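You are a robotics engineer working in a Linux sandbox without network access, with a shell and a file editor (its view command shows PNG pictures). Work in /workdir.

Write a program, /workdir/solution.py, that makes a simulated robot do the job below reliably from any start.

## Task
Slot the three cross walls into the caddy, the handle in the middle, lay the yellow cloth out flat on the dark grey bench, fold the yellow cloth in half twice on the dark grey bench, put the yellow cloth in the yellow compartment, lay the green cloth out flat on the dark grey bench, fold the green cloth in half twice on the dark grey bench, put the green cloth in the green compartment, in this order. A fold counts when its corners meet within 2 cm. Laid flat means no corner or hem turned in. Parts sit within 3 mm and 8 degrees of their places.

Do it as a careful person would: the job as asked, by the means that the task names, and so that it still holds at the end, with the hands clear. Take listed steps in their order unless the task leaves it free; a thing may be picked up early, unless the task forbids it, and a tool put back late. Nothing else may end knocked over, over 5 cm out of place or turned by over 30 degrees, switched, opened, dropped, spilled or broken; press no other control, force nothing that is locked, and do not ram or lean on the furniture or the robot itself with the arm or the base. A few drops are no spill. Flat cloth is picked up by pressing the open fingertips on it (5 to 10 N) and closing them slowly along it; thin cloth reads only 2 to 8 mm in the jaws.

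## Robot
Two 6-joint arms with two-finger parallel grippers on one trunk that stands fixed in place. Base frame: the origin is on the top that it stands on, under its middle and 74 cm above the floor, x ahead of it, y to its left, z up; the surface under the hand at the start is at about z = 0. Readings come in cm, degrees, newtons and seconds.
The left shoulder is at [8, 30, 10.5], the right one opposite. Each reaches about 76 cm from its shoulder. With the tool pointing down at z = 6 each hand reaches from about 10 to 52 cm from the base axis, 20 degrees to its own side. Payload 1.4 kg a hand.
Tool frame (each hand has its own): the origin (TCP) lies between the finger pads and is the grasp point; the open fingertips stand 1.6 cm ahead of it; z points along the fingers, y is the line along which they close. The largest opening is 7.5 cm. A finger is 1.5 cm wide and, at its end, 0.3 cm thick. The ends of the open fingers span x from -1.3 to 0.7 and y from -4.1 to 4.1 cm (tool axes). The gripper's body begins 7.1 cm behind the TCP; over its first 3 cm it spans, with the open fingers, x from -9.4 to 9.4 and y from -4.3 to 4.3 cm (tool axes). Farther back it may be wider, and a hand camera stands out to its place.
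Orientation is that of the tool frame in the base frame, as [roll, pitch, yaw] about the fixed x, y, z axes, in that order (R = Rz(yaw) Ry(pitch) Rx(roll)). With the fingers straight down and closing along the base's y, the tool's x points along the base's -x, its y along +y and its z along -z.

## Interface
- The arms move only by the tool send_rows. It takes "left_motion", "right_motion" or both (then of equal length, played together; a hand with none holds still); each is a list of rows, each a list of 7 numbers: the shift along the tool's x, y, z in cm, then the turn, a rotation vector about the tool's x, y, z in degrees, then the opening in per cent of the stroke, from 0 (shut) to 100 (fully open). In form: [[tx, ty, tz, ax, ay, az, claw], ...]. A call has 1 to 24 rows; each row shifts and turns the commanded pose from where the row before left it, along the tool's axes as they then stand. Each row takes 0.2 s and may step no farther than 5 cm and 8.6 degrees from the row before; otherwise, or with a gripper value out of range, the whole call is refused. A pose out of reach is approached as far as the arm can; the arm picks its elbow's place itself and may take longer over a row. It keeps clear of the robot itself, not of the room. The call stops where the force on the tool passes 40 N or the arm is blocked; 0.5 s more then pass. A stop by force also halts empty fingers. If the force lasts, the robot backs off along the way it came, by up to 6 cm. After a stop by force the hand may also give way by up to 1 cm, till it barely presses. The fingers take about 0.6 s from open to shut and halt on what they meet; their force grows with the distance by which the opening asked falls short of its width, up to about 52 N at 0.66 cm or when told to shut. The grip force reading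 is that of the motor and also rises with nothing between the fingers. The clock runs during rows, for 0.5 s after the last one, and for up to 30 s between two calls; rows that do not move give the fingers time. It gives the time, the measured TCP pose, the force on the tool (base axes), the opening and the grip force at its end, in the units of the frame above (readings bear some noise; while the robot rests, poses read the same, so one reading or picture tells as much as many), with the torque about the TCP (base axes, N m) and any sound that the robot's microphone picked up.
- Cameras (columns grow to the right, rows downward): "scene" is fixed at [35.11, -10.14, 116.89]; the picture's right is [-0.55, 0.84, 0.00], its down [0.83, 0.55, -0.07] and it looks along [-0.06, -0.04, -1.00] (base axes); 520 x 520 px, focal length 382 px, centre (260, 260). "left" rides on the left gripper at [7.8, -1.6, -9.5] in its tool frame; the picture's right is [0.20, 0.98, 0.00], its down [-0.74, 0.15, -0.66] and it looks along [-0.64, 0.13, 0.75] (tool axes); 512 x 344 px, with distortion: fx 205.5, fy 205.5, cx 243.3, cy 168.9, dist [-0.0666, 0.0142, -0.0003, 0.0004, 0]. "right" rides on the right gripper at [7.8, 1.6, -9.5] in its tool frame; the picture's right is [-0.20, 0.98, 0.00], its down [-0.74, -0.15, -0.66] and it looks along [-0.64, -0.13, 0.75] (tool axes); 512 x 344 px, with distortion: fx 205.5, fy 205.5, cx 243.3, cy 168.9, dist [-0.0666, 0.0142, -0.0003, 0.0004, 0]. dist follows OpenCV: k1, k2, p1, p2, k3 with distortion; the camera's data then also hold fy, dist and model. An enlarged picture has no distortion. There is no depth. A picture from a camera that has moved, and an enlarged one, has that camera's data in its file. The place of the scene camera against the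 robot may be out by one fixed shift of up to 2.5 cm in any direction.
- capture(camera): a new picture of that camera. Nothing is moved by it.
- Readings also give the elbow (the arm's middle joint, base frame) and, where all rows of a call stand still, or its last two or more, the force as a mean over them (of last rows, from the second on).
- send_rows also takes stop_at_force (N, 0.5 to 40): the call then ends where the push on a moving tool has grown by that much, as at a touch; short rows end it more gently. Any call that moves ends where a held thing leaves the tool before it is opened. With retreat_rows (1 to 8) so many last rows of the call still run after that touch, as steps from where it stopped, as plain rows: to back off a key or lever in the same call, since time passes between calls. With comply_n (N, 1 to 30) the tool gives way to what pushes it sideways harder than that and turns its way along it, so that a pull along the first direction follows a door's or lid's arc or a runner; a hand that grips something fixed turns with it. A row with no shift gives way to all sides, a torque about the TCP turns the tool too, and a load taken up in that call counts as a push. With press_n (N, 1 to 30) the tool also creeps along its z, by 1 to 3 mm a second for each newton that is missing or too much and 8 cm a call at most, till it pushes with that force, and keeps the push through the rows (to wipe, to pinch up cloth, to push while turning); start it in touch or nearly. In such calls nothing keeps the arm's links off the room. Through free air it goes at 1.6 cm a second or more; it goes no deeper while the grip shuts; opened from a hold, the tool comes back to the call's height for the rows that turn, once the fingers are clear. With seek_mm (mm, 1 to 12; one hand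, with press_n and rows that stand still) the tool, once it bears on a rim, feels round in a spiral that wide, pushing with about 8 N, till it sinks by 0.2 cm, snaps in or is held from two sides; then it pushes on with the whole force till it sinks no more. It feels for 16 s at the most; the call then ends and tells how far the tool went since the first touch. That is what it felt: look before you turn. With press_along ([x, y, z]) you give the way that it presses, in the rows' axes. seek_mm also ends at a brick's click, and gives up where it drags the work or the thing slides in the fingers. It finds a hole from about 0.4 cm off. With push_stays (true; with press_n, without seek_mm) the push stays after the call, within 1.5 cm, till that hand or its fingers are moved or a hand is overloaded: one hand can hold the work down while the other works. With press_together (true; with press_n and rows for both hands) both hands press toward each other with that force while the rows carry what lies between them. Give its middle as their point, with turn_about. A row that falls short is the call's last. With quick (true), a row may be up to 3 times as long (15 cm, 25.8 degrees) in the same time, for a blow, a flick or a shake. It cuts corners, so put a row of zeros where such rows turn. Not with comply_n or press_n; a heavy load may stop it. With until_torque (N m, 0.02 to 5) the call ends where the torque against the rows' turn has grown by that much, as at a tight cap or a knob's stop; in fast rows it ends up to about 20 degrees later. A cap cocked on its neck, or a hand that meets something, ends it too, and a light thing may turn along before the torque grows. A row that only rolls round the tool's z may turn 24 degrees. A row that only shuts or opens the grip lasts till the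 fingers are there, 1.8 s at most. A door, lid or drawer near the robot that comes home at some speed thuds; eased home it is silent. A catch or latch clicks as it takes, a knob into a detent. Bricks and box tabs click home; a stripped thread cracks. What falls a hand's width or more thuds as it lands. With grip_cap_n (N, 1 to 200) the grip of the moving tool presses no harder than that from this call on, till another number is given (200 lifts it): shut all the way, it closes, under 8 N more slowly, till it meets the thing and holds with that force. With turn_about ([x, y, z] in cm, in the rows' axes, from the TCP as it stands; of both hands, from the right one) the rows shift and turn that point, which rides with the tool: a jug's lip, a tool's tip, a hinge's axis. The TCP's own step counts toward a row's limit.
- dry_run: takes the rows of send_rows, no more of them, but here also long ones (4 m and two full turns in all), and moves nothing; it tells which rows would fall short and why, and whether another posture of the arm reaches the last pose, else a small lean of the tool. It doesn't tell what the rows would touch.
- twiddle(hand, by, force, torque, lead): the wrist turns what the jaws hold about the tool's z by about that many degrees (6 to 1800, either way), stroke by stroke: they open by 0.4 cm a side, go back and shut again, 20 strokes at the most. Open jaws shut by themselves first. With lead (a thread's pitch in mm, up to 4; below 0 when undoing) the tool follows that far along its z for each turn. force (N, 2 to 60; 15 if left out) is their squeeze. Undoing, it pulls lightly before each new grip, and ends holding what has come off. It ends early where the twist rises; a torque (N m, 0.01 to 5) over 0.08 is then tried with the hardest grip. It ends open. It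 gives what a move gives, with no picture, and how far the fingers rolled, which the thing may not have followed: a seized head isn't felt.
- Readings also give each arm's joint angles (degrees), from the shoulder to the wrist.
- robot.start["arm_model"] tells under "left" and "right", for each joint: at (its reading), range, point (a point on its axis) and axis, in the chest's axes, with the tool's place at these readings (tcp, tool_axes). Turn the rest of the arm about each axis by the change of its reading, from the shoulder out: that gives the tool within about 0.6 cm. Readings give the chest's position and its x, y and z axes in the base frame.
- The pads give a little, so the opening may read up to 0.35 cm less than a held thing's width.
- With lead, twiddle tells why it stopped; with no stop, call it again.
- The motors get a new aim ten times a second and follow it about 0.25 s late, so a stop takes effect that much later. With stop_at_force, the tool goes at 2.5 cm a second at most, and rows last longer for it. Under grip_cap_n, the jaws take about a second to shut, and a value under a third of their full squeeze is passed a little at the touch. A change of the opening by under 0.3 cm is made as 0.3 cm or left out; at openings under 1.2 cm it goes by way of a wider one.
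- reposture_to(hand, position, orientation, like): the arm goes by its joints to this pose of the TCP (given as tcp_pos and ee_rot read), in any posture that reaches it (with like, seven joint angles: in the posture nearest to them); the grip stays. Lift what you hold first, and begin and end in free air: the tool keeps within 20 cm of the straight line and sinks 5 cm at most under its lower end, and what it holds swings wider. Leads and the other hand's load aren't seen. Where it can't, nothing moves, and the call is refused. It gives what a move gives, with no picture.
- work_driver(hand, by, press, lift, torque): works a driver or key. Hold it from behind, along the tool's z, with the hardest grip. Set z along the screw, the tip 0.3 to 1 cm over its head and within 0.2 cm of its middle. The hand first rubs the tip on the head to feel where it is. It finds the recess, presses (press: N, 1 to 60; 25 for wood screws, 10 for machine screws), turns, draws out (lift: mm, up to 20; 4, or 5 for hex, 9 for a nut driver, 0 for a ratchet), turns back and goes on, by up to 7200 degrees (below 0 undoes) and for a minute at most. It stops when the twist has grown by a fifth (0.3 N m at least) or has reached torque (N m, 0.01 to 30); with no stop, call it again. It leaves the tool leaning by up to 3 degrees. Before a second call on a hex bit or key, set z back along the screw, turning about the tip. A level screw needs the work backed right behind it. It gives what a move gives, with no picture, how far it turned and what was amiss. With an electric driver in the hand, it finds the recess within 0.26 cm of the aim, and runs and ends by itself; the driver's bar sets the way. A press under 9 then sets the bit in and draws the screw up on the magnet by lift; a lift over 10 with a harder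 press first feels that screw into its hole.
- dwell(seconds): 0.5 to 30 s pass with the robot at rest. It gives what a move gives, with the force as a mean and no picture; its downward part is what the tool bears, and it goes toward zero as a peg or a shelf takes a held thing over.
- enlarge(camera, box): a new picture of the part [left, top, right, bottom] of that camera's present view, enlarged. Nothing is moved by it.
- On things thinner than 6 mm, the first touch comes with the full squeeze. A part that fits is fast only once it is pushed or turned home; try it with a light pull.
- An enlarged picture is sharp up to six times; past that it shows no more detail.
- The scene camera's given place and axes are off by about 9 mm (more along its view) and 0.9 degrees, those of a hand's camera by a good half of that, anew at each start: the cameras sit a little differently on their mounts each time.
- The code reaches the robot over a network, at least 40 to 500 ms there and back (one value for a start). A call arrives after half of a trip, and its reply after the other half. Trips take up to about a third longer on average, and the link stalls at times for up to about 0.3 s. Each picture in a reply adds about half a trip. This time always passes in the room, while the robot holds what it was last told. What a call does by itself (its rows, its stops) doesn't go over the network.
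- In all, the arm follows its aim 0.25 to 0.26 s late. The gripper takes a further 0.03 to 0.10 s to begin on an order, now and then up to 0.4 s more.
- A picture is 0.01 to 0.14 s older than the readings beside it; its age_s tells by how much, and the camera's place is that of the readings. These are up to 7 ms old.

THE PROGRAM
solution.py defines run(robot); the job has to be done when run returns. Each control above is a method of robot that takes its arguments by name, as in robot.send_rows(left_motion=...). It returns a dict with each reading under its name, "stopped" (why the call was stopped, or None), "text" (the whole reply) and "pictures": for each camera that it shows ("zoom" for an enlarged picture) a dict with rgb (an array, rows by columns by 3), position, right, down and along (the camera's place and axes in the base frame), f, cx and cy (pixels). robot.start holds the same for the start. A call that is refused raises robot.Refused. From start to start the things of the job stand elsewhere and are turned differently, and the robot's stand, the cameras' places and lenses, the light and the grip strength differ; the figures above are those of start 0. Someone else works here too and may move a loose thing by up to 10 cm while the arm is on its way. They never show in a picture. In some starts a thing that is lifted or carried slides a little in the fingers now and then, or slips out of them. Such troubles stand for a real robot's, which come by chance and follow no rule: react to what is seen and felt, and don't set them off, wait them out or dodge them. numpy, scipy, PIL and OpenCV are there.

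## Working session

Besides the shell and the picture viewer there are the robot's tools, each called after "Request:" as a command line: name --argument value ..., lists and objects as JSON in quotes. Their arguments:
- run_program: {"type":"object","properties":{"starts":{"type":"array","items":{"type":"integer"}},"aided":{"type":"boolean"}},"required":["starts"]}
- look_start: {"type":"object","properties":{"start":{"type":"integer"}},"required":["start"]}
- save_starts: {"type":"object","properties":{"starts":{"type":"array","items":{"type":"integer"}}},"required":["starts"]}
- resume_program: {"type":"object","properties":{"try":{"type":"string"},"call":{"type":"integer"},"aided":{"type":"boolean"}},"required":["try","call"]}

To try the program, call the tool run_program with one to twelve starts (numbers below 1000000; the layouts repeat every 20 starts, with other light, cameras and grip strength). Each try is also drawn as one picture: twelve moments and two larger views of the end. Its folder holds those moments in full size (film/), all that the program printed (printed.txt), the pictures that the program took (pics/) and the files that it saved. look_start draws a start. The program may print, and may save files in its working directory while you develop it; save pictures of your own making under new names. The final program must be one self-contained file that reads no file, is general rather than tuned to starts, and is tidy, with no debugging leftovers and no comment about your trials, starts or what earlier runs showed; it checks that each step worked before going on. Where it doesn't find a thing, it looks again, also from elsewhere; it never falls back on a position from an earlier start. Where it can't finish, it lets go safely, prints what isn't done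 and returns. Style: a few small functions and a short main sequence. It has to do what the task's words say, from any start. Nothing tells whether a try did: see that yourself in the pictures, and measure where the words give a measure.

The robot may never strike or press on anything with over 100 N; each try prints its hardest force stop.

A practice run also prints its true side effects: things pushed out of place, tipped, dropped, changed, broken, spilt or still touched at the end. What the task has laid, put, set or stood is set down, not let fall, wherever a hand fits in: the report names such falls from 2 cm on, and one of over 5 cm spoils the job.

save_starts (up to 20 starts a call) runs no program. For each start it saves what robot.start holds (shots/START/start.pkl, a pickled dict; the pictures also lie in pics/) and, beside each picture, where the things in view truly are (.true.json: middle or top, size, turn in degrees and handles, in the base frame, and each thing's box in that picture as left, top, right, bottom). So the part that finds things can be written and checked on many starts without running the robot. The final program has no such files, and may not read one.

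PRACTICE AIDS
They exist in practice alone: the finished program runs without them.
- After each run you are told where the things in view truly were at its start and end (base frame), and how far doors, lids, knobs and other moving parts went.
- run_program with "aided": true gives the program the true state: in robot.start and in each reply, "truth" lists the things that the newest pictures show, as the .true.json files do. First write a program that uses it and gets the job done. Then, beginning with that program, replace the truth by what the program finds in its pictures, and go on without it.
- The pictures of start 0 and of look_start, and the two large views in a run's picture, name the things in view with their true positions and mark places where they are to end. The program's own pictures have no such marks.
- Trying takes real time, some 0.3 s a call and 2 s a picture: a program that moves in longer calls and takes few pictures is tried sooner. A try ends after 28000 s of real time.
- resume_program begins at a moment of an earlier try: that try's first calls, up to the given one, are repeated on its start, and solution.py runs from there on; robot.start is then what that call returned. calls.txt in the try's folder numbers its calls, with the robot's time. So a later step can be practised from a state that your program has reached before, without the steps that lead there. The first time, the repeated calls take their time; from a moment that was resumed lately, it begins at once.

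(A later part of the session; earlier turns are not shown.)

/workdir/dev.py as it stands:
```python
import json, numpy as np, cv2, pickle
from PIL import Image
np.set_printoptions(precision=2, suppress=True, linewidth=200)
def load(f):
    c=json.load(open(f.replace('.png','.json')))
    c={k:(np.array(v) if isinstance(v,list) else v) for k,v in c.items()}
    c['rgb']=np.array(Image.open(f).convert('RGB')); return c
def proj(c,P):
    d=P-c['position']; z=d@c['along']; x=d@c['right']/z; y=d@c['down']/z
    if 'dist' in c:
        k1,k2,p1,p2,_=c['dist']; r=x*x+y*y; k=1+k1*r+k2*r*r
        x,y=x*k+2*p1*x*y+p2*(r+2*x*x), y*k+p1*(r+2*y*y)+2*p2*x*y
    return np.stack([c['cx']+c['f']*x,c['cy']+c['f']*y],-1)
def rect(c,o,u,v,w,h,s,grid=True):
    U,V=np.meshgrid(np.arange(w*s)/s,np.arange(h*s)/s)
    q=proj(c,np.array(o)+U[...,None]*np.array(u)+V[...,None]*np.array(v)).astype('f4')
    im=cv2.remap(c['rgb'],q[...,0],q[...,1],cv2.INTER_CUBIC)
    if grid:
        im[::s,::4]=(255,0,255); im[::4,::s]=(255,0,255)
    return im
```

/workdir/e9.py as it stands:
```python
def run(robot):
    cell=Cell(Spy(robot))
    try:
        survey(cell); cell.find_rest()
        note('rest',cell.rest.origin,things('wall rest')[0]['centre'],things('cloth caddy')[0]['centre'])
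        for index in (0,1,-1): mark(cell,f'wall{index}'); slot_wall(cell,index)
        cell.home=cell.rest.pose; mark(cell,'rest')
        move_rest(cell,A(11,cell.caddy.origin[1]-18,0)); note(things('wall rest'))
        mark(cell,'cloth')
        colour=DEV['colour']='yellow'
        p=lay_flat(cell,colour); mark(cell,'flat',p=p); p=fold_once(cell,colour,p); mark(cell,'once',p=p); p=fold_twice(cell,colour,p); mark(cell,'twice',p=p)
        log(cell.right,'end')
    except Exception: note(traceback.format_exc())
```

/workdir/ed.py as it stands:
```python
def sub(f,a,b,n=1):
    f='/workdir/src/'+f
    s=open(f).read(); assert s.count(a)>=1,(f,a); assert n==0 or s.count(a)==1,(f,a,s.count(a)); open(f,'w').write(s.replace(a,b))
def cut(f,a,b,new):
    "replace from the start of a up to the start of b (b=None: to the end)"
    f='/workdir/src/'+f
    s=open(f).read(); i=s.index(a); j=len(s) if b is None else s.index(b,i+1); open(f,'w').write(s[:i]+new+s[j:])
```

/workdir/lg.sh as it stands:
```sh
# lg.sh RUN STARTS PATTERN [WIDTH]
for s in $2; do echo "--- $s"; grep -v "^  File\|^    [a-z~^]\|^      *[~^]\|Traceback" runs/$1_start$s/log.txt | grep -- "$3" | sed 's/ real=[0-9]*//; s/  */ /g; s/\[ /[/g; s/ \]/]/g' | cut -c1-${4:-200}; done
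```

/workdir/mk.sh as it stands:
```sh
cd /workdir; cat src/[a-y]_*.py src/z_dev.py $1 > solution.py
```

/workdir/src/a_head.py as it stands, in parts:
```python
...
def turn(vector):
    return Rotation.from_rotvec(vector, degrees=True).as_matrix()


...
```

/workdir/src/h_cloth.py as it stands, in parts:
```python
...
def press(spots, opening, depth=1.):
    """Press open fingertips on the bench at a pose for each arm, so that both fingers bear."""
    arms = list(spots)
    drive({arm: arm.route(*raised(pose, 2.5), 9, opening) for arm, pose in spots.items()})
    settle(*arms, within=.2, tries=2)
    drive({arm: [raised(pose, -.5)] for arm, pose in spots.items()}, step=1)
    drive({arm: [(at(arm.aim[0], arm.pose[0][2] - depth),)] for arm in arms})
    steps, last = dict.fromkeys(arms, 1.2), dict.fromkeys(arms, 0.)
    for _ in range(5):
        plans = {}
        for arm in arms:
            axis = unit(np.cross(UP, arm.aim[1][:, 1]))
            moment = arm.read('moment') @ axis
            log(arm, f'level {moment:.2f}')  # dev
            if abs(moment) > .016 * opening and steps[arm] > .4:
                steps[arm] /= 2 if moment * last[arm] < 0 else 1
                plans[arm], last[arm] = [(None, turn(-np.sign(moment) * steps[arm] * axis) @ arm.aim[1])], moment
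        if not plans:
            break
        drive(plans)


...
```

```bash
cd /workdir && grep -n "press_n" e*.py dev.py | cut -c1-220; cat e7.py | head -70; bash lg.sh 022 "1 3" "see \|slide\|slid\|level\|TROU" 260 | head -40
```

```text
e1.py:18:    a.path([(None,None,None)]*4,press_n=7,press_along=dn)
e1.py:20:    a.grip(0,n=10,press_n=7,press_along=dn)
e4.py:17:            a.reply=robot.send_rows(right_motion=[[0]*6+[w0/.075]]*4,press_n=pn,press_along=dn)
e4.py:18:            a.reply=robot.send_rows(right_motion=[[0]*6+[w0/.075*(1-i/10)] for i in range(1,11)],press_n=pn,press_along=dn); a.opening=0; log(a,'shut'); print(a.reply['stopped'])
def mask_of(view,colour):
    r,g,b=cv2.GaussianBlur(view.rgb,(0,0),.8).astype(np.float32).transpose(2,0,1)
    if colour=='yellow': return (((np.minimum(r,g)-b)/(np.maximum(r,g)+20)>.2)&(r>.9*g)).astype(np.float32)
    return ((g-np.maximum(r,b))/(g+20)>.09).astype(np.float32)
def hlook(a):
    r=a.robot.capture(camera=a.name); a.reply={**a.reply,**r}
    v=View(r['pictures'][a.name]); v.origin+=a.pose[1]@a.fix; return v
def calib(a):
    v=View(a.robot.start['pictures'][a.name]); s=a.robot.start
    a.fix=mount_error(v,np.array(s[a.name+'_tcp_pos']),Rotation.from_euler('xyz',s[a.name+'_ee_rot'],degrees=True).as_matrix())
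def corner_near(v,colour,guess,out,z):
    g=np.arange(-5,5,.05); P=at(guess,z)+g[:,None,None]*A(1,0,0)+g[None,:,None]*A(0,1,0)
    m=v.sample(P,mask_of(v,colour))>.5
    if m.sum()<200: raise Trouble('no cloth')
    Q=P[m]; s=Q@out; return Q[s>s.max()-.12].mean(0)+.1*out
def rollM(a):
    R=a.pose[1]; ax=unit(np.cross(UP,R[:,1])); return float(np.array(a.reply[a.name+'_moment'])@ax)
def shut(a,w0,gs):
    ws=list(np.arange(w0-gs,1.25,-gs))+[0]
    rows=[[0,0,.011*(-1)**i,0,0,0,float(100*w/7.5)] for i,w in enumerate(ws)]
    rows+=[[0,0,0 if len(ws)%2==0 else -.011,0,0,0,0]]
    a.opening=0
    safe(send,{a:rows})
def tcorners(a,name): 
    t=thing(a.reply,name+' cloth'); return (np.array(t[0]['own_corners']),t[0]['top_z']) if t else (None,None)
def trial(a,rng,name,C,k):
    c=at(C[k]); u=unit(at(C[(k+1)%4])-c); v=unit(at(C[k-1])-c); n=unit(u+v)
    mode=rng.choice(['edge','edge','diag','cross']); w0=rng.choice([3,4,5.5]); ins=rng.choice([.5,1.1]); b=rng.choice([1,2.]); depth=rng.choice([.6,1.3]); gs=rng.choice([.35,1.]); lev=rng.choice([0,1])
    if rng.random()<.5: u,v=v,u
    if mode=='edge': axis=u; off=(ins+w0/2)*u+b*v
    if mode=='diag': axis=n; off=(ins+.9+w0/2)*n
    if mode=='cross': axis=np.cross(UP,n); off=(w0/2+.7+1.41*ins)*n
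    p=c+off
    try: yaw,leans=best(a,[p],bearing(axis),.05)
    except ValueError: return
    lean=leans[0]
    if abs(wrap(yaw+90-bearing(axis),180))>12 or lean>30: return
    R=tool(yaw,lean); zc=max(0,.03*(dist(p,a.base)-20))+.012*lean
    a.move(*a.route(at(p,zc+2),R,7)[:-1],(at(p,zc+2),R,w0)); settle([a],tries=2)
    c1=corner_near(hlook(a),name,c,-n,zc); p=c1+off
    a.move((at(p,zc+.8),)); settle([a],tries=2)
    t0=a.reply['t']
    a.move((at(p,zc-.6),),step=1)
    z=a.pose[0][2]; a.move((at(p,z-depth),))
    Ms=[round(rollM(a),2)]; roll=0; step=1.2
    if lev:
        for i in range(4):
            if abs(Ms[-1])<.005*w0*a.force[2]*.5: break
            if i and Ms[-1]*Ms[-2]<0: step/=2
            roll-=np.sign(Ms[-1])*step
            a.move((None,turn(roll*heading(yaw))@R)); Ms.append(round(rollM(a),2))
    F=a.force[2]; tip=a.pose[0]; hlook(a)
    t1=a.reply['t']; shut(a,w0,gs); w=a.width; t2=a.reply['t']; drift=(a.pose[0]-tip)@axis
    hzoom(a.robot,box=(145,60,365,208))
    safe(a.move,(at(p,z+6),R),step=1.5); hlook(a); D,top=tcorners(a,name); wl=a.width
    safe(a.move,(at(p,z+.6),),step=1.5); safe(a.move,(None,None,w0+.5),(at(p,z+5),),step=1.5); hlook(a); E,top2=tcorners(a,name)
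    print(f"TRIAL {name[0]} {mode} w0={w0} ins={ins} b={b} depth={depth} gs={gs} lev={lev} lean={lean} r={dist(p,a.base):.0f} zc={z-zc:.2f} F={F} Ms={Ms} dc={dist(c1,c):.1f} drift={drift:.2f} w={w} wl={wl} top={top} cz={D[k][2]} held={int(top>4)} after={top2} moved={(E[k]-C[k])@n:.1f},{E[k][2]} ts={t2-t1:.1f} t={a.reply['t']}")
def run(robot):
    a=Arm(robot,'right'); calib(a)
    rng=np.random.default_rng(int(abs(robot.start['pictures']['scene']['position'][0])*1000))
    for name in ('green','yellow'):
      for k in range(4):
        for attempt in range(6):
            if attempt==0:
                a.reply={**a.reply,**robot.capture(camera='scene')}
                C,top=tcorners(a,name); O,_=tcorners(a,'green' if name=='yellow' else 'yellow')
                edge=thing(a.reply,'dark grey bench')[0]['top'][0]+36.5
            if C[k][0]>edge-1 or dist(C[k],a.base)>54 or dist(C[k],a.base)<17 or cv2.pointPolygonTest(O[:,:2].astype('f4'),tuple(C[k][:2]),True)>-2: break
            t=a.reply['t']
            try: trial(a,rng,name,C,k)
--- 1
 see yellow at [39.97 -60.68] 3.1 size [28.46 28.76] area 733 TRUE open 1.0 top 0.2 d [28.1 28.1 28.3 28.4 39.7 40.2] corners [56.6 -74. 0.1] [54.4 -46. 0.1] [26.2 -47.7 0.1] [28.2 -75.8 0.1] err [1.6 1. 2.1 1.8]
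 slide [39.97 -60.68 0.] -> [33. -28.68 0.] by -3 yaw -80 lean 5
 level 0.25 r t=192.3 c=106 tip=[39.73 -60.37 0.16] d=[-0.25 0.31 0.95] dR=[0.7 0.2 0.4] F=[-0.1 -1. 5.9] w=7.49
 level 0.28 r t=193.2 c=107 tip=[39.58 -60.53 0.25] d=[-0.39 0.16 1.04] dR=[-0. 0.7 0.4] F=[3.9 -3.3 6.] w=7.49
 level 0.19 r t=194.0 c=108 tip=[39.62 -60.56 0.36] d=[-0.35 0.12 1.15] dR=[0. 0.8 0.3] F=[4.5 -3.5 4.6] w=7.5
 level 0.24 r t=195.0 c=109 tip=[39.61 -60.55 0.46] d=[-0.36 0.13 1.25] dR=[-0.3 0.5 0.3] F=[3.5 -4.1 4.6] w=7.49
 level 0.23 r t=195.8 c=110 tip=[39.6 -60.58 0.53] d=[-0.37 0.1 1.32] dR=[-0.2 0.5 0.1] F=[4.1 -2.8 4.4] w=7.49
 slid r t=202.0 c=112 tip=[35.35 -29.23 0.83] d=[2.35 -0.55 1.62] dR=[-0.6 -5.6 -0.1] F=[2.8 -2. 9.4] w=7.46
 see yellow at [33.72 -30.73] -20.6 size [29.26 28.72] area 774 TRUE open 1.0 top 0.3 d [27.9 28.1 28.3 28.4 39.5 40.2] corners [43.5 -49.1 0.1] [52.6 -22.7 0.1] [26.1 -12.8 0.1] [16.8 -39.4 0.3] err [1.1 0.4 0.8 1.4]
 slide [33.72 -30.73 0.] -> [32. -22.68 0.] by 21 yaw -90 lean 0
 level 0.23 r t=215.4 c=120 tip=[33.43 -30.62 -0.06] d=[-0.29 0.11 0.98] dR=[0.2 0.8 0.4] F=[0.1 -1.1 11.5] w=7.5
 level 0.40 r t=216.3 c=121 tip=[33.42 -30.7 0.06] d=[-0.3 0.03 1.09] dR=[0.4 0.5 0.5] F=[1.5 -0.9 10.9] w=7.49
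 level 0.43 r t=217.1 c=122 tip=[33.41 -30.66 0.19] d=[-0.31 0.07 1.23] dR=[0.2 0.1 0.5] F=[1.1 -0.4 9.8] w=7.5
 level 0.43 r t=218.0 c=123 tip=[33.42 -30.71 0.28] d=[-0.3 0.02 1.32] dR=[0.5 0. 0.2] F=[0.8 -1.7 10.1] w=7.5
 level 0.44 r t=218.8 c=124 tip=[33.43 -30.7 0.35] d=[-0.3 0.02 1.38] dR=[0.3 0.1 0.4] F=[1.6 -0.6 11.] w=7.5
 slid r t=222.0 c=126 tip=[33.63 -22.71 0.72] d=[1.63 -0.03 1.76] dR=[0.8 -4.1 -0.4] F=[2.7 -2.1 11.4] w=7.46
 see yellow at [33.6 -24.76] -20.8 size [28.4 28.91] area 743 TRUE open 1.0 top 1.8 d [25.7 28. 28.2 28.3 38.2 39.7] corners [42.4 -42.8 0.1] [52.1 -16.5 0.1] [25.4 -6.9 0.1] [18.2 -34.1 0.3] err [1.1 0.4 0.7 1.1]
 slide [33.6 -24.76 0.] -> [32. -22.68 0.] by 21 yaw -60 lean 0
 level 0.24 r t=236.0 c=134 tip=[33.21 -24.79 -0.03] d=[-0.39 -0.03 0.98] dR=[-0. 0.8 -0.5] F=[0.9 -0.4 11.8] w=7.49
 level 0.45 r t=236.9 c=135 tip=[33.26 -24.91 0.08] d=[-0.34 -0.15 1.09] dR=[-0. 0.7 -0.6] F=[2.5 0.2 10.4] w=7.49
 level 0.41 r t=237.7 c=136 tip=[33.26 -24.83 0.18] d=[-0.34 -0.06 1.19] dR=[0.1 0.5 -0.1] F=[2.5 0.3 9.3] w=7.5
 level 0.46 r t=238.6 c=137 tip=[33.23 -24.82 0.25] d=[-0.37 -0.06 1.27] dR=[-0.1 0.4 0.] F=[1.8 -1. 10.] w=7.5
 level 0.48 r t=239.4 c=138 tip=[33.24 -24.85 0.34] d=[-0.36 -0.08 1.35] dR=[0.1 0.4 0.] F=[1.9 -1.5 10.9] w=7.5
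 slid r t=242.5 c=140 tip=[32.41 -23.05 0.48] d=[0.41 -0.37 1.49] dR=[-0.4 -0.9 -0.5] F=[-1.7 -2.2 9.4] w=7.49
 see yellow at [33.51 -24.66] -21.3 size [28.51 28.85] area 746 TRUE open 1.0 top 1.9 d [25.8 28.1 28.3 28.4 38.3 39.8] corners [42.5 -42.8 0.1] [52.2 -16.2 0.1] [25.4 -6.8 0.1] [18.3 -34. 0.3] err [1. 0.3 0.8 1.2]
 slide [33.51 -24.66 0.] -> [32. -22.68 0.] by 21 yaw -60 lean 0
 level 0.29 r t=256.6 c=148 tip=[33.07 -24.86 -0.04] d=[-0.44 -0.2 0.98] dR=[-0.3 0.8 -0.1] F=[0.3 0.1 10.8] w=7.5
 level 0.42 r t=257.5 c=149 tip=[33.1 -24.85 0.06] d=[-0.41 -0.19 1.08] dR=[-0.3 0.9 -0.2] F=[2.6 0.2 10.1] w=7.49
 level 0.40 r t=258.4 c=150 tip=[33.09 -24.82 0.15] d=[-0.42 -0.16 1.18] dR=[0. 0.4 -0.1] F=[2.8 -0.4 9.8] w=7.5
 level 0.43 r t=259.2 c=151 tip=[33.1 -24.81 0.27] d=[-0.41 -0.15 1.29] dR=[0.2 0.4 -0.1] F=[1.8 -1.4 9.8] w=7.49
 level 0.47 r t=260.1 c=152 tip=[33.07 -24.81 0.35] d=[-0.44 -0.15 1.37] dR=[0. 0.3 0.] F=[1.7 0.2 11.2] w=7.49
 slid r t=263.2 c=154 tip=[32.27 -23.16 0.44] d=[0.27 -0.48 1.46] dR=[-0.3 -0.4 -0.7] F=[-1.2 -3.3 11.9] w=7.49
 see yellow at [33.49 -24.61] -21.4 size [28.52 28.84] area 743 TRUE open 1.0 top 1.9 d [25.6 28.1 28.2 28.5 38.2 39.7] corners [42.5 -42.7 0.1] [52.3 -16.2 0.1] [25.4 -6.8 0.1] [18.5 -34. 0.3] err [1. 0.3 0.8 1.1]
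 slide [33.49 -24.61 0.] -> [32. -22.68 0.] by 21 yaw -60 lean 0
 level 0.47 r t=277.4 c=162 tip=[33.13 -24.66 -0.04] d=[-0.36 -0.05 0.98] dR=[-0. 0.6 -0.2] F=[0.6 -0.5 11.6] w=7.49
 level 0.50 r t=278.2 c=163 tip=[33.14 -24.72 0.08] d=[-0.35 -0.11 1.1] dR=[0.2 0.9 -0.3] F=[2.1 0.4 10.9] w=7.49
 level 0.42 r t=279.1 c=164 tip=[33.14 -24.71 0.19] d=[-0.35 -0.1 1.2] dR=[0.2 0.3 -0.1] F=[1.9 -0.3 9.1] w=7.49
 level 0.44 r t=279.9 c=165 tip=[33.15 -24.68 0.27] d=[-0.34 -0.07 1.29] dR=[0.3 0.2 0.] F=[1. -0.1 10.7] w=7.49
 level 0.48 r t=280.8 c=166 tip=[33.15 -24.68 0.33] d=[-0.34 -0.07 1.35] dR=[0.3 0.5 0.] F=[2.3 0.9 10.7] w=7.49
```

```bash
cd /workdir && cp -r src old/src3 && PYTHONPATH=. python3 - <<E
from ed import *
sub('h_cloth.py','turn(-np.sign(moment) * steps[arm] * axis)','turn(np.sign(moment) * steps[arm] * axis)')
E
bash mk.sh e9.py
```

```text
(no output)
```

Request:
run_program --starts '[0,6,12,14,15,17,18,19]' --aided true

```text
start 0: the program ran to its end; ended at 322 s after 181 calls; force stops 0; side effects: none; picture: runs/025_start0/film.png
truly, at the start (base frame, cm): end wall middle [27.3, -18.4, 2.3], turned 165.0 degrees; handle wall middle [28.1, -15.3, 3.6], turned 165.0 degrees; end wall middle [28.9, -12.2, 2.3], turned 165.0 degrees; yellow cloth middle [43.2, -65.6, 0.0], its own corners [[59.5, -76.8, -2.7], [54.6, -49.3, 0.1], [26.7, -54.8, 0.1], [32.8, -82.3, 0.3]], 100% lying open; dark grey bench top [18.5, -29.0, 0.0], turned 90.0 degrees; yellow compartment top [40.4, 5.5, 0.5], turned 90.0 degrees; green cloth middle [15.8, -65.2, 0.1], its own corners [[25.3, -83.5, 0.1], [33.9, -56.8, 0.1], [7.1, -47.6, 0.1], [-1.6, -74.4, 0.1]], 100% lying open; green compartment top [21.6, 5.5, 0.5], turned 90.0 degrees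; wall rest middle [28.1, -15.3, 0.8], turned 75.0 degrees; cloth caddy middle [31.0, 5.5, 2.0], turned 90.0 degrees
truly, at the end (base frame, cm): end wall middle [49.8, 5.1, 2.3], turned -91.0 degrees; handle wall middle [31.0, 5.4, 3.6], turned -90.0 degrees; end wall middle [12.2, 5.6, 2.3], turned -90.0 degrees; yellow cloth middle [31.3, -34.1, 1.2], its own corners [[41.5, -33.4, 0.1], [41.9, -33.2, 0.2], [27.1, -26.2, 0.1], [35.8, -38.5, 0.2]], 24% lying open; dark grey bench top [18.5, -29.0, 0.0], turned 90.0 degrees; yellow compartment top [40.4, 5.2, 0.5], turned 89.0 degrees; green cloth middle [15.8, -65.2, 0.0], its own corners [[25.3, -83.5, 0.1], [33.9, -56.7, 0.1], [7.1, -47.6, 0.1], [-1.6, -74.4, 0.1]], 100% lying open; green compartment top [21.6, 5.4, 0.5], turned 89.0 degrees; cloth caddy middle [31.0, 5.3, 2.0], turned 89.0 degrees; wipes carton middle [-8.0, 24.0, 5.5], turned 86.0 degrees; wall rest middle [11.0, -12.4, 0.8], turned 104.0 degrees

start 6: the program ran to its end; ended at 385 s after 244 calls; force stops 0; side effects: none; picture: runs/025_start6/film.png
truly, at the start (base frame, cm): end wall middle [26.0, -22.8, 2.3], turned 165.0 degrees; handle wall middle [26.8, -19.7, 3.6], turned 165.0 degrees; end wall middle [27.6, -16.6, 2.3], turned 165.0 degrees; yellow cloth middle [35.5, -66.4, 0.0], its own corners [[47.2, -83.4, 0.1], [52.4, -55.7, 0.1], [24.5, -50.1, 0.1], [19.4, -77.7, 0.1]], 100% lying open; dark grey bench top [13.5, -29.0, 0.0], turned 90.0 degrees; yellow compartment top [35.4, 5.5, 0.5], turned 90.0 degrees; green cloth middle [9.3, -65.5, 0.1], its own corners [[21.0, -82.5, 0.1], [26.2, -54.8, 0.1], [-1.6, -49.2, 0.1], [-6.8, -76.8, 0.1]], 100% lying open; green compartment top [16.6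, 5.5, 0.5], turned 90.0 degrees; wall rest middle [26.8, -19.7, 0.8], turned 75.0 degrees; cloth caddy middle [26.0, 5.5, 2.0], turned 90.0 degrees
truly, at the end (base frame, cm): end wall middle [43.3, 8.3, 2.3], turned -86.0 degrees; handle wall middle [24.5, 7.0, 3.6], turned -86.0 degrees; end wall middle [5.8, 5.7, 2.3], turned -86.0 degrees; yellow cloth middle [29.1, -35.6, 1.1], its own corners [[35.5, -40.2, 0.1], [40.1, -34.8, 0.1], [32.3, -27.5, 0.1], [33.3, -31.8, 0.4]], 28% lying open; dark grey bench top [13.5, -29.0, 0.0], turned 90.0 degrees; yellow compartment top [33.9, 7.7, 0.5], turned 94.0 degrees; green cloth middle [9.3, -65.5, 0.0], its own corners [[21.1, -82.5, 0.1], [26.1, -54.7, 0.1], [-1.6, -49.2, 0.1], [-6.8, -76.8, 0.1]], 100% lying open; green compartment top [15.2, 6.3, 0.5], turned 94.0 degrees; cloth caddy middle [24.5, 7.0, 2.0], turned 94.0 degrees; wall rest middle [10.9, -12.4, 0.8], turned 104.0 degrees

start 12: the program ran to its end; ended at 368 s after 188 calls; force stops 0; side effects: none; picture: runs/025_start12/film.png
truly, at the start (base frame, cm): end wall middle [31.0, -28.2, 2.3], turned -157.0 degrees; handle wall middle [29.8, -25.2, 3.6], turned -157.0 degrees; end wall middle [28.6, -22.3, 2.3], turned -157.0 degrees; yellow cloth middle [34.8, -60.8, 0.1], its own corners [[50.5, -73.8, 0.1], [48.0, -45.9, 0.1], [19.7, -48.5, 0.1], [22.5, -75.9, 0.3]], 100% lying open; dark grey bench top [13.5, -29.0, 0.0], turned 90.0 degrees; yellow compartment top [35.4, 5.5, 0.5], turned 90.0 degrees; green cloth middle [12.9, -63.9, 1.2], its own corners [[7.0, -74.7, 0.2], [21.0, -71.8, 0.1], [21.6, -55.2, 0.1], [2.6, -53.2, 0.1]], 43% lying open; green compartment top [16.6, 5.5, 0.5], turned 90.0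 degrees; wall rest middle [29.8, -25.2, 0.8], turned 113.0 degrees; cloth caddy middle [26.0, 5.5, 2.0], turned 90.0 degrees
truly, at the end (base frame, cm): end wall middle [44.8, 5.8, 2.3], turned -90.0 degrees; handle wall middle [25.9, 5.7, 3.6], turned -90.0 degrees; end wall middle [7.2, 5.7, 2.3], turned -90.0 degrees; yellow cloth middle [28.4, -26.5, 1.4], its own corners [[38.8, -26.2, 0.1], [32.5, -20.4, 0.3], [26.2, -13.7, 0.1], [25.6, -27.0, 0.1]], 33% lying open; dark grey bench top [13.5, -29.0, 0.0], turned 90.0 degrees; yellow compartment top [35.4, 5.7, 0.5], turned 90.0 degrees; green cloth middle [13.0, -63.8, 1.2], its own corners [[7.0, -74.7, 0.2], [21.1, -72.0, 0.1], [21.4, -54.3, 0.1], [2.5, -53.1, 0.1]], 45% lying open; green compartment top [16.6, 5.6, 0.5], turned 90.0 degrees; cloth caddy middle [26.0, 5.6, 2.0], turned 90.0 degrees; wall rest middle [11.2, -12.0, 0.8], turned 104.0 degrees

start 14: the program ran to its end; ended at 307 s after 180 calls; force stops 0; side effects: none; picture: runs/025_start14/film.png
truly, at the start (base frame, cm): end wall middle [27.7, -18.9, 2.3], turned -152.0 degrees; handle wall middle [26.2, -16.1, 3.6], turned -152.0 degrees; end wall middle [24.7, -13.3, 2.3], turned -152.0 degrees; yellow cloth middle [38.1, -68.7, 0.0], its own corners [[53.0, -83.0, -0.1], [52.4, -54.8, 0.1], [24.0, -55.0, 0.1], [24.7, -83.1, 0.3]], 100% lying open; dark grey bench top [13.5, -29.0, 0.0], turned 90.0 degrees; yellow compartment top [35.4, 5.5, 0.5], turned 90.0 degrees; green cloth middle [13.0, -62.0, 0.1], its own corners [[28.6, -75.5, 0.1], [26.6, -47.4, 0.1], [-1.8, -49.0, 0.1], [0.3, -77.1, 0.1]], 100% lying open; green compartment top [16.6, 5.5, 0.5], turned 90.0 degrees; wall rest middle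 [26.2, -16.1, 0.8], turned 118.0 degrees; cloth caddy middle [26.0, 5.5, 2.0], turned 90.0 degrees
truly, at the end (base frame, cm): end wall middle [7.1, 5.7, 2.3], turned -90.0 degrees; handle wall middle [25.9, 5.6, 3.6], turned -90.0 degrees; end wall middle [44.7, 5.6, 2.3], turned -90.0 degrees; yellow cloth middle [32.2, -24.7, 0.1], its own corners [[42.2, -42.4, 0.1], [49.6, -15.4, 0.1], [22.2, -7.9, 0.1], [16.5, -35.4, 0.3]], 100% lying open; dark grey bench top [13.5, -29.0, 0.0], turned 90.0 degrees; yellow compartment top [35.3, 5.5, 0.5], turned 90.0 degrees; green cloth middle [13.0, -62.0, 0.0], its own corners [[28.7, -75.4, 0.1], [26.5, -47.4, 0.1], [-1.8, -49.0, 0.1], [0.3, -77.1, 0.1]], 100% lying open; green compartment top [16.5, 5.6, 0.5], turned 90.0 degrees; wall rest middle [10.5, -12.5, 0.8], turned 104.0 degrees; cloth caddy middle [25.9, 5.5, 2.0], turned 90.0 degrees; wipes carton middle [-13.0, 24.0, 5.5], turned 86.0 degrees

start 15: the program ran to its end; ended at 76 s after 40 calls; force stops 0; side effects: none; picture: runs/025_start15/film.png
truly, at the start (base frame, cm): end wall middle [33.8, -19.9, 2.3], turned -171.0 degrees; handle wall middle [33.3, -16.8, 3.6], turned -171.0 degrees; end wall middle [32.8, -13.6, 2.3], turned -171.0 degrees; yellow cloth middle [41.2, -69.5, 0.1], its own corners [[56.9, -82.9, 0.1], [54.7, -54.8, 0.1], [26.4, -56.6, 0.1], [28.6, -84.6, 0.3]], 100% lying open; dark grey bench top [18.5, -29.0, 0.0], turned 90.0 degrees; yellow compartment top [40.4, 5.5, 0.5], turned 90.0 degrees; green cloth middle [10.8, -62.6, 0.0], its own corners [[18.2, -81.9, 0.1], [29.6, -56.2, 0.1], [3.9, -44.2, 0.1], [-7.5, -70.0, 0.1]], 100% lying open; green compartment top [21.6, 5.5, 0.5],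 turned 90.0 degrees; wall rest middle [33.3, -16.8, 0.8], turned 99.0 degrees; cloth caddy middle [31.0, 5.5, 2.0], turned 90.0 degrees
truly, at the end (base frame, cm): end wall middle [33.8, -19.9, 2.3], turned -171.0 degrees; handle wall middle [31.0, 5.6, 3.6], turned -90.0 degrees; end wall middle [32.8, -13.6, 2.3], turned -171.0 degrees; yellow cloth middle [41.2, -69.5, 0.1], its own corners [[56.9, -82.9, 0.1], [54.7, -54.8, 0.1], [26.4, -56.6, 0.1], [28.6, -84.6, 0.3]], 100% lying open; dark grey bench top [18.5, -29.0, 0.0], turned 90.0 degrees; yellow compartment top [40.4, 5.5, 0.5], turned 90.0 degrees; green cloth middle [10.8, -62.6, 0.0], its own corners [[18.2, -81.9, 0.1], [29.6, -56.2, 0.1], [3.9, -44.2, 0.1], [-7.5, -70.0, 0.1]], 100% lying open; green compartment top [21.6, 5.5, 0.5], turned 90.0 degrees; cloth caddy middle [31.0, 5.5, 2.0], turned 90.0 degrees; wall rest middle [33.3, -16.7, 0.8], turned 99.0 degrees; wipes carton middle [-8.0, 24.0, 5.5], turned 86.0 degrees

start 17: the program ran to its end; ended at 411 s after 208 calls; force stops 0; side effects: none; picture: runs/025_start17/film.png
truly, at the start (base frame, cm): end wall middle [24.5, -17.5, 2.3], turned 176.0 degrees; handle wall middle [24.7, -14.3, 3.6], turned 176.0 degrees; end wall middle [24.9, -11.1, 2.3], turned 176.0 degrees; yellow cloth middle [39.9, -69.3, 0.1], its own corners [[56.5, -81.5, 0.1], [52.3, -53.7, 0.1], [24.2, -57.5, 0.1], [28.4, -85.3, 0.3]], 100% lying open; dark grey bench top [18.5, -29.0, 0.0], turned 90.0 degrees; yellow compartment top [40.4, 5.5, 0.5], turned 90.0 degrees; green cloth middle [14.5, -60.7, 0.1], its own corners [[29.5, -74.9, 0.2], [28.7, -46.7, 0.1], [0.4, -47.1, 0.1], [1.2, -75.2, 0.1]], 100% lying open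; green compartment top [21.6, 5.5, 0.5], turned 90.0 degrees; wall rest middle [24.7, -14.3, 0.8], turned 86.0 degrees; cloth caddy middle [31.0, 5.5, 2.0], turned 90.0 degrees
truly, at the end (base frame, cm): end wall middle [50.0, 5.3, 2.3], turned -90.0 degrees; handle wall middle [31.2, 5.4, 3.6], turned -90.0 degrees; end wall middle [12.4, 5.4, 2.3], turned -90.0 degrees; yellow cloth middle [30.6, -35.2, 1.2], its own corners [[37.2, -39.4, 0.1], [41.9, -36.1, 0.1], [33.1, -25.4, 0.1], [33.5, -38.2, 0.3]], 27% lying open; dark grey bench top [18.5, -29.0, 0.0], turned 90.0 degrees; yellow compartment top [40.6, 5.3, 0.5], turned 90.0 degrees; green cloth middle [14.5, -60.7, 0.0], its own corners [[29.6, -74.8, 0.1], [28.7, -46.7, 0.1], [0.4, -47.1, 0.1], [1.2, -75.2, 0.1]], 100% lying open; green compartment top [21.8, 5.3, 0.5], turned 90.0 degrees; cloth caddy middle [31.2, 5.3, 2.0], turned 90.0 degrees; wipes carton middle [-8.0, 24.0, 5.5], turned 86.0 degrees; wall rest middle [11.6, -12.5, 0.8], turned 105.0 degrees

start 18: the program ran to its end; ended at 323 s after 179 calls; force stops 0; side effects: none; picture: runs/025_start18/film.png
truly, at the start (base frame, cm): end wall middle [25.7, -16.9, 2.3], turned -172.0 degrees; handle wall middle [25.2, -13.7, 3.6], turned -172.0 degrees; end wall middle [24.8, -10.5, 2.3], turned -172.0 degrees; yellow cloth middle [35.4, -58.3, 0.0], its own corners [[46.9, -75.4, 0.1], [52.4, -47.8, 0.1], [24.6, -41.8, 0.1], [19.2, -69.4, 0.1]], 100% lying open; dark grey bench top [13.5, -29.0, 0.0], turned 90.0 degrees; yellow compartment top [35.4, 5.5, 0.5], turned 90.0 degrees; green cloth middle [8.0, -67.5, 0.1], its own corners [[22.6, -82.1, 0.1], [22.6, -54.0, 0.2], [-5.7, -53.4, 0.1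], [-5.8, -81.6, 0.1]], 100% lying open; green compartment top [16.6, 5.5, 0.5], turned 90.0 degrees; wall rest middle [25.2, -13.7, 0.8], turned 98.0 degrees; cloth caddy middle [26.0, 5.5, 2.0], turned 90.0 degrees
truly, at the end (base frame, cm): end wall middle [44.8, 5.1, 2.3], turned -90.0 degrees; handle wall middle [26.0, 5.2, 3.6], turned -91.0 degrees; end wall middle [7.2, 5.5, 2.3], turned -91.0 degrees; yellow cloth middle [33.5, -24.0, 0.1], its own corners [[46.1, -40.0, 0.1], [49.6, -12.8, 0.1], [21.7, -8.6, 0.1], [18.3, -36.4, 0.3]], 100% lying open; dark grey bench top [13.5, -29.0, 0.0], turned 90.0 degrees; yellow compartment top [35.4, 5.2, 0.5], turned 90.0 degrees; green cloth middle [8.0, -67.5, 0.0], its own corners [[22.6, -82.1, 0.1], [22.6, -53.9, 0.1], [-5.7, -53.4, 0.1], [-5.8, -81.6, 0.1]], 100% lying open; green compartment top [16.6, 5.4, 0.5], turned 90.0 degrees; wall rest middle [11.5, -12.6, 0.8], turned 103.0 degrees; cloth caddy middle [26.0, 5.3, 2.0], turned 90.0 degrees

start 19: the program ran to its end; ended at 360 s after 208 calls; force stops 0; side effects: none; picture: runs/025_start19/film.png
truly, at the start (base frame, cm): end wall middle [27.3, -24.2, 2.3], turned 147.0 degrees; handle wall middle [29.1, -21.5, 3.6], turned 147.0 degrees; end wall middle [30.8, -18.9, 2.3], turned 147.0 degrees; yellow cloth middle [33.5, -59.9, 0.0], its own corners [[46.8, -75.7, 0.1], [49.2, -47.6, 0.1], [21.0, -44.7, 0.1], [18.6, -72.8, 0.1]], 100% lying open; dark grey bench top [13.5, -29.0, 0.0], turned 90.0 degrees; yellow compartment top [35.4, 5.5, 0.5], turned 90.0 degrees; green cloth middle [7.6, -60.8, 0.1], its own corners [[23.3, -74.2, 0.1], [21.1, -46.1, 0.2], [-7.2, -47.9, 0.1], [-5.0, -76.0, 0.1]], 100%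 lying open; green compartment top [16.6, 5.5, 0.5], turned 90.0 degrees; wall rest middle [29.1, -21.5, 0.8], turned 57.0 degrees; cloth caddy middle [26.0, 5.5, 2.0], turned 90.0 degrees
truly, at the end (base frame, cm): end wall middle [44.8, 5.6, 2.3], turned -90.0 degrees; handle wall middle [26.0, 5.6, 3.6], turned -90.0 degrees; end wall middle [7.2, 5.6, 2.3], turned -90.0 degrees; yellow cloth middle [29.2, -35.4, 1.4], its own corners [[34.6, -45.6, 0.1], [37.6, -31.8, 0.1], [33.2, -31.6, 1.3], [30.5, -40.4, 1.3]], 34% lying open; dark grey bench top [13.5, -29.0, 0.0], turned 90.0 degrees; yellow compartment top [35.4, 5.5, 0.5], turned 90.0 degrees; green cloth middle [7.6, -60.8, 0.0], its own corners [[23.4, -74.1, 0.1], [21.0, -46.1, 0.1], [-7.2, -47.9, 0.1], [-5.0, -76.0, 0.1]], 100% lying open; green compartment top [16.6, 5.5, 0.5], turned 90.0 degrees; cloth caddy middle [26.0, 5.5, 2.0], turned 90.0 degrees; wall rest middle [10.7, -12.3, 0.8], turned 104.0 degrees
```

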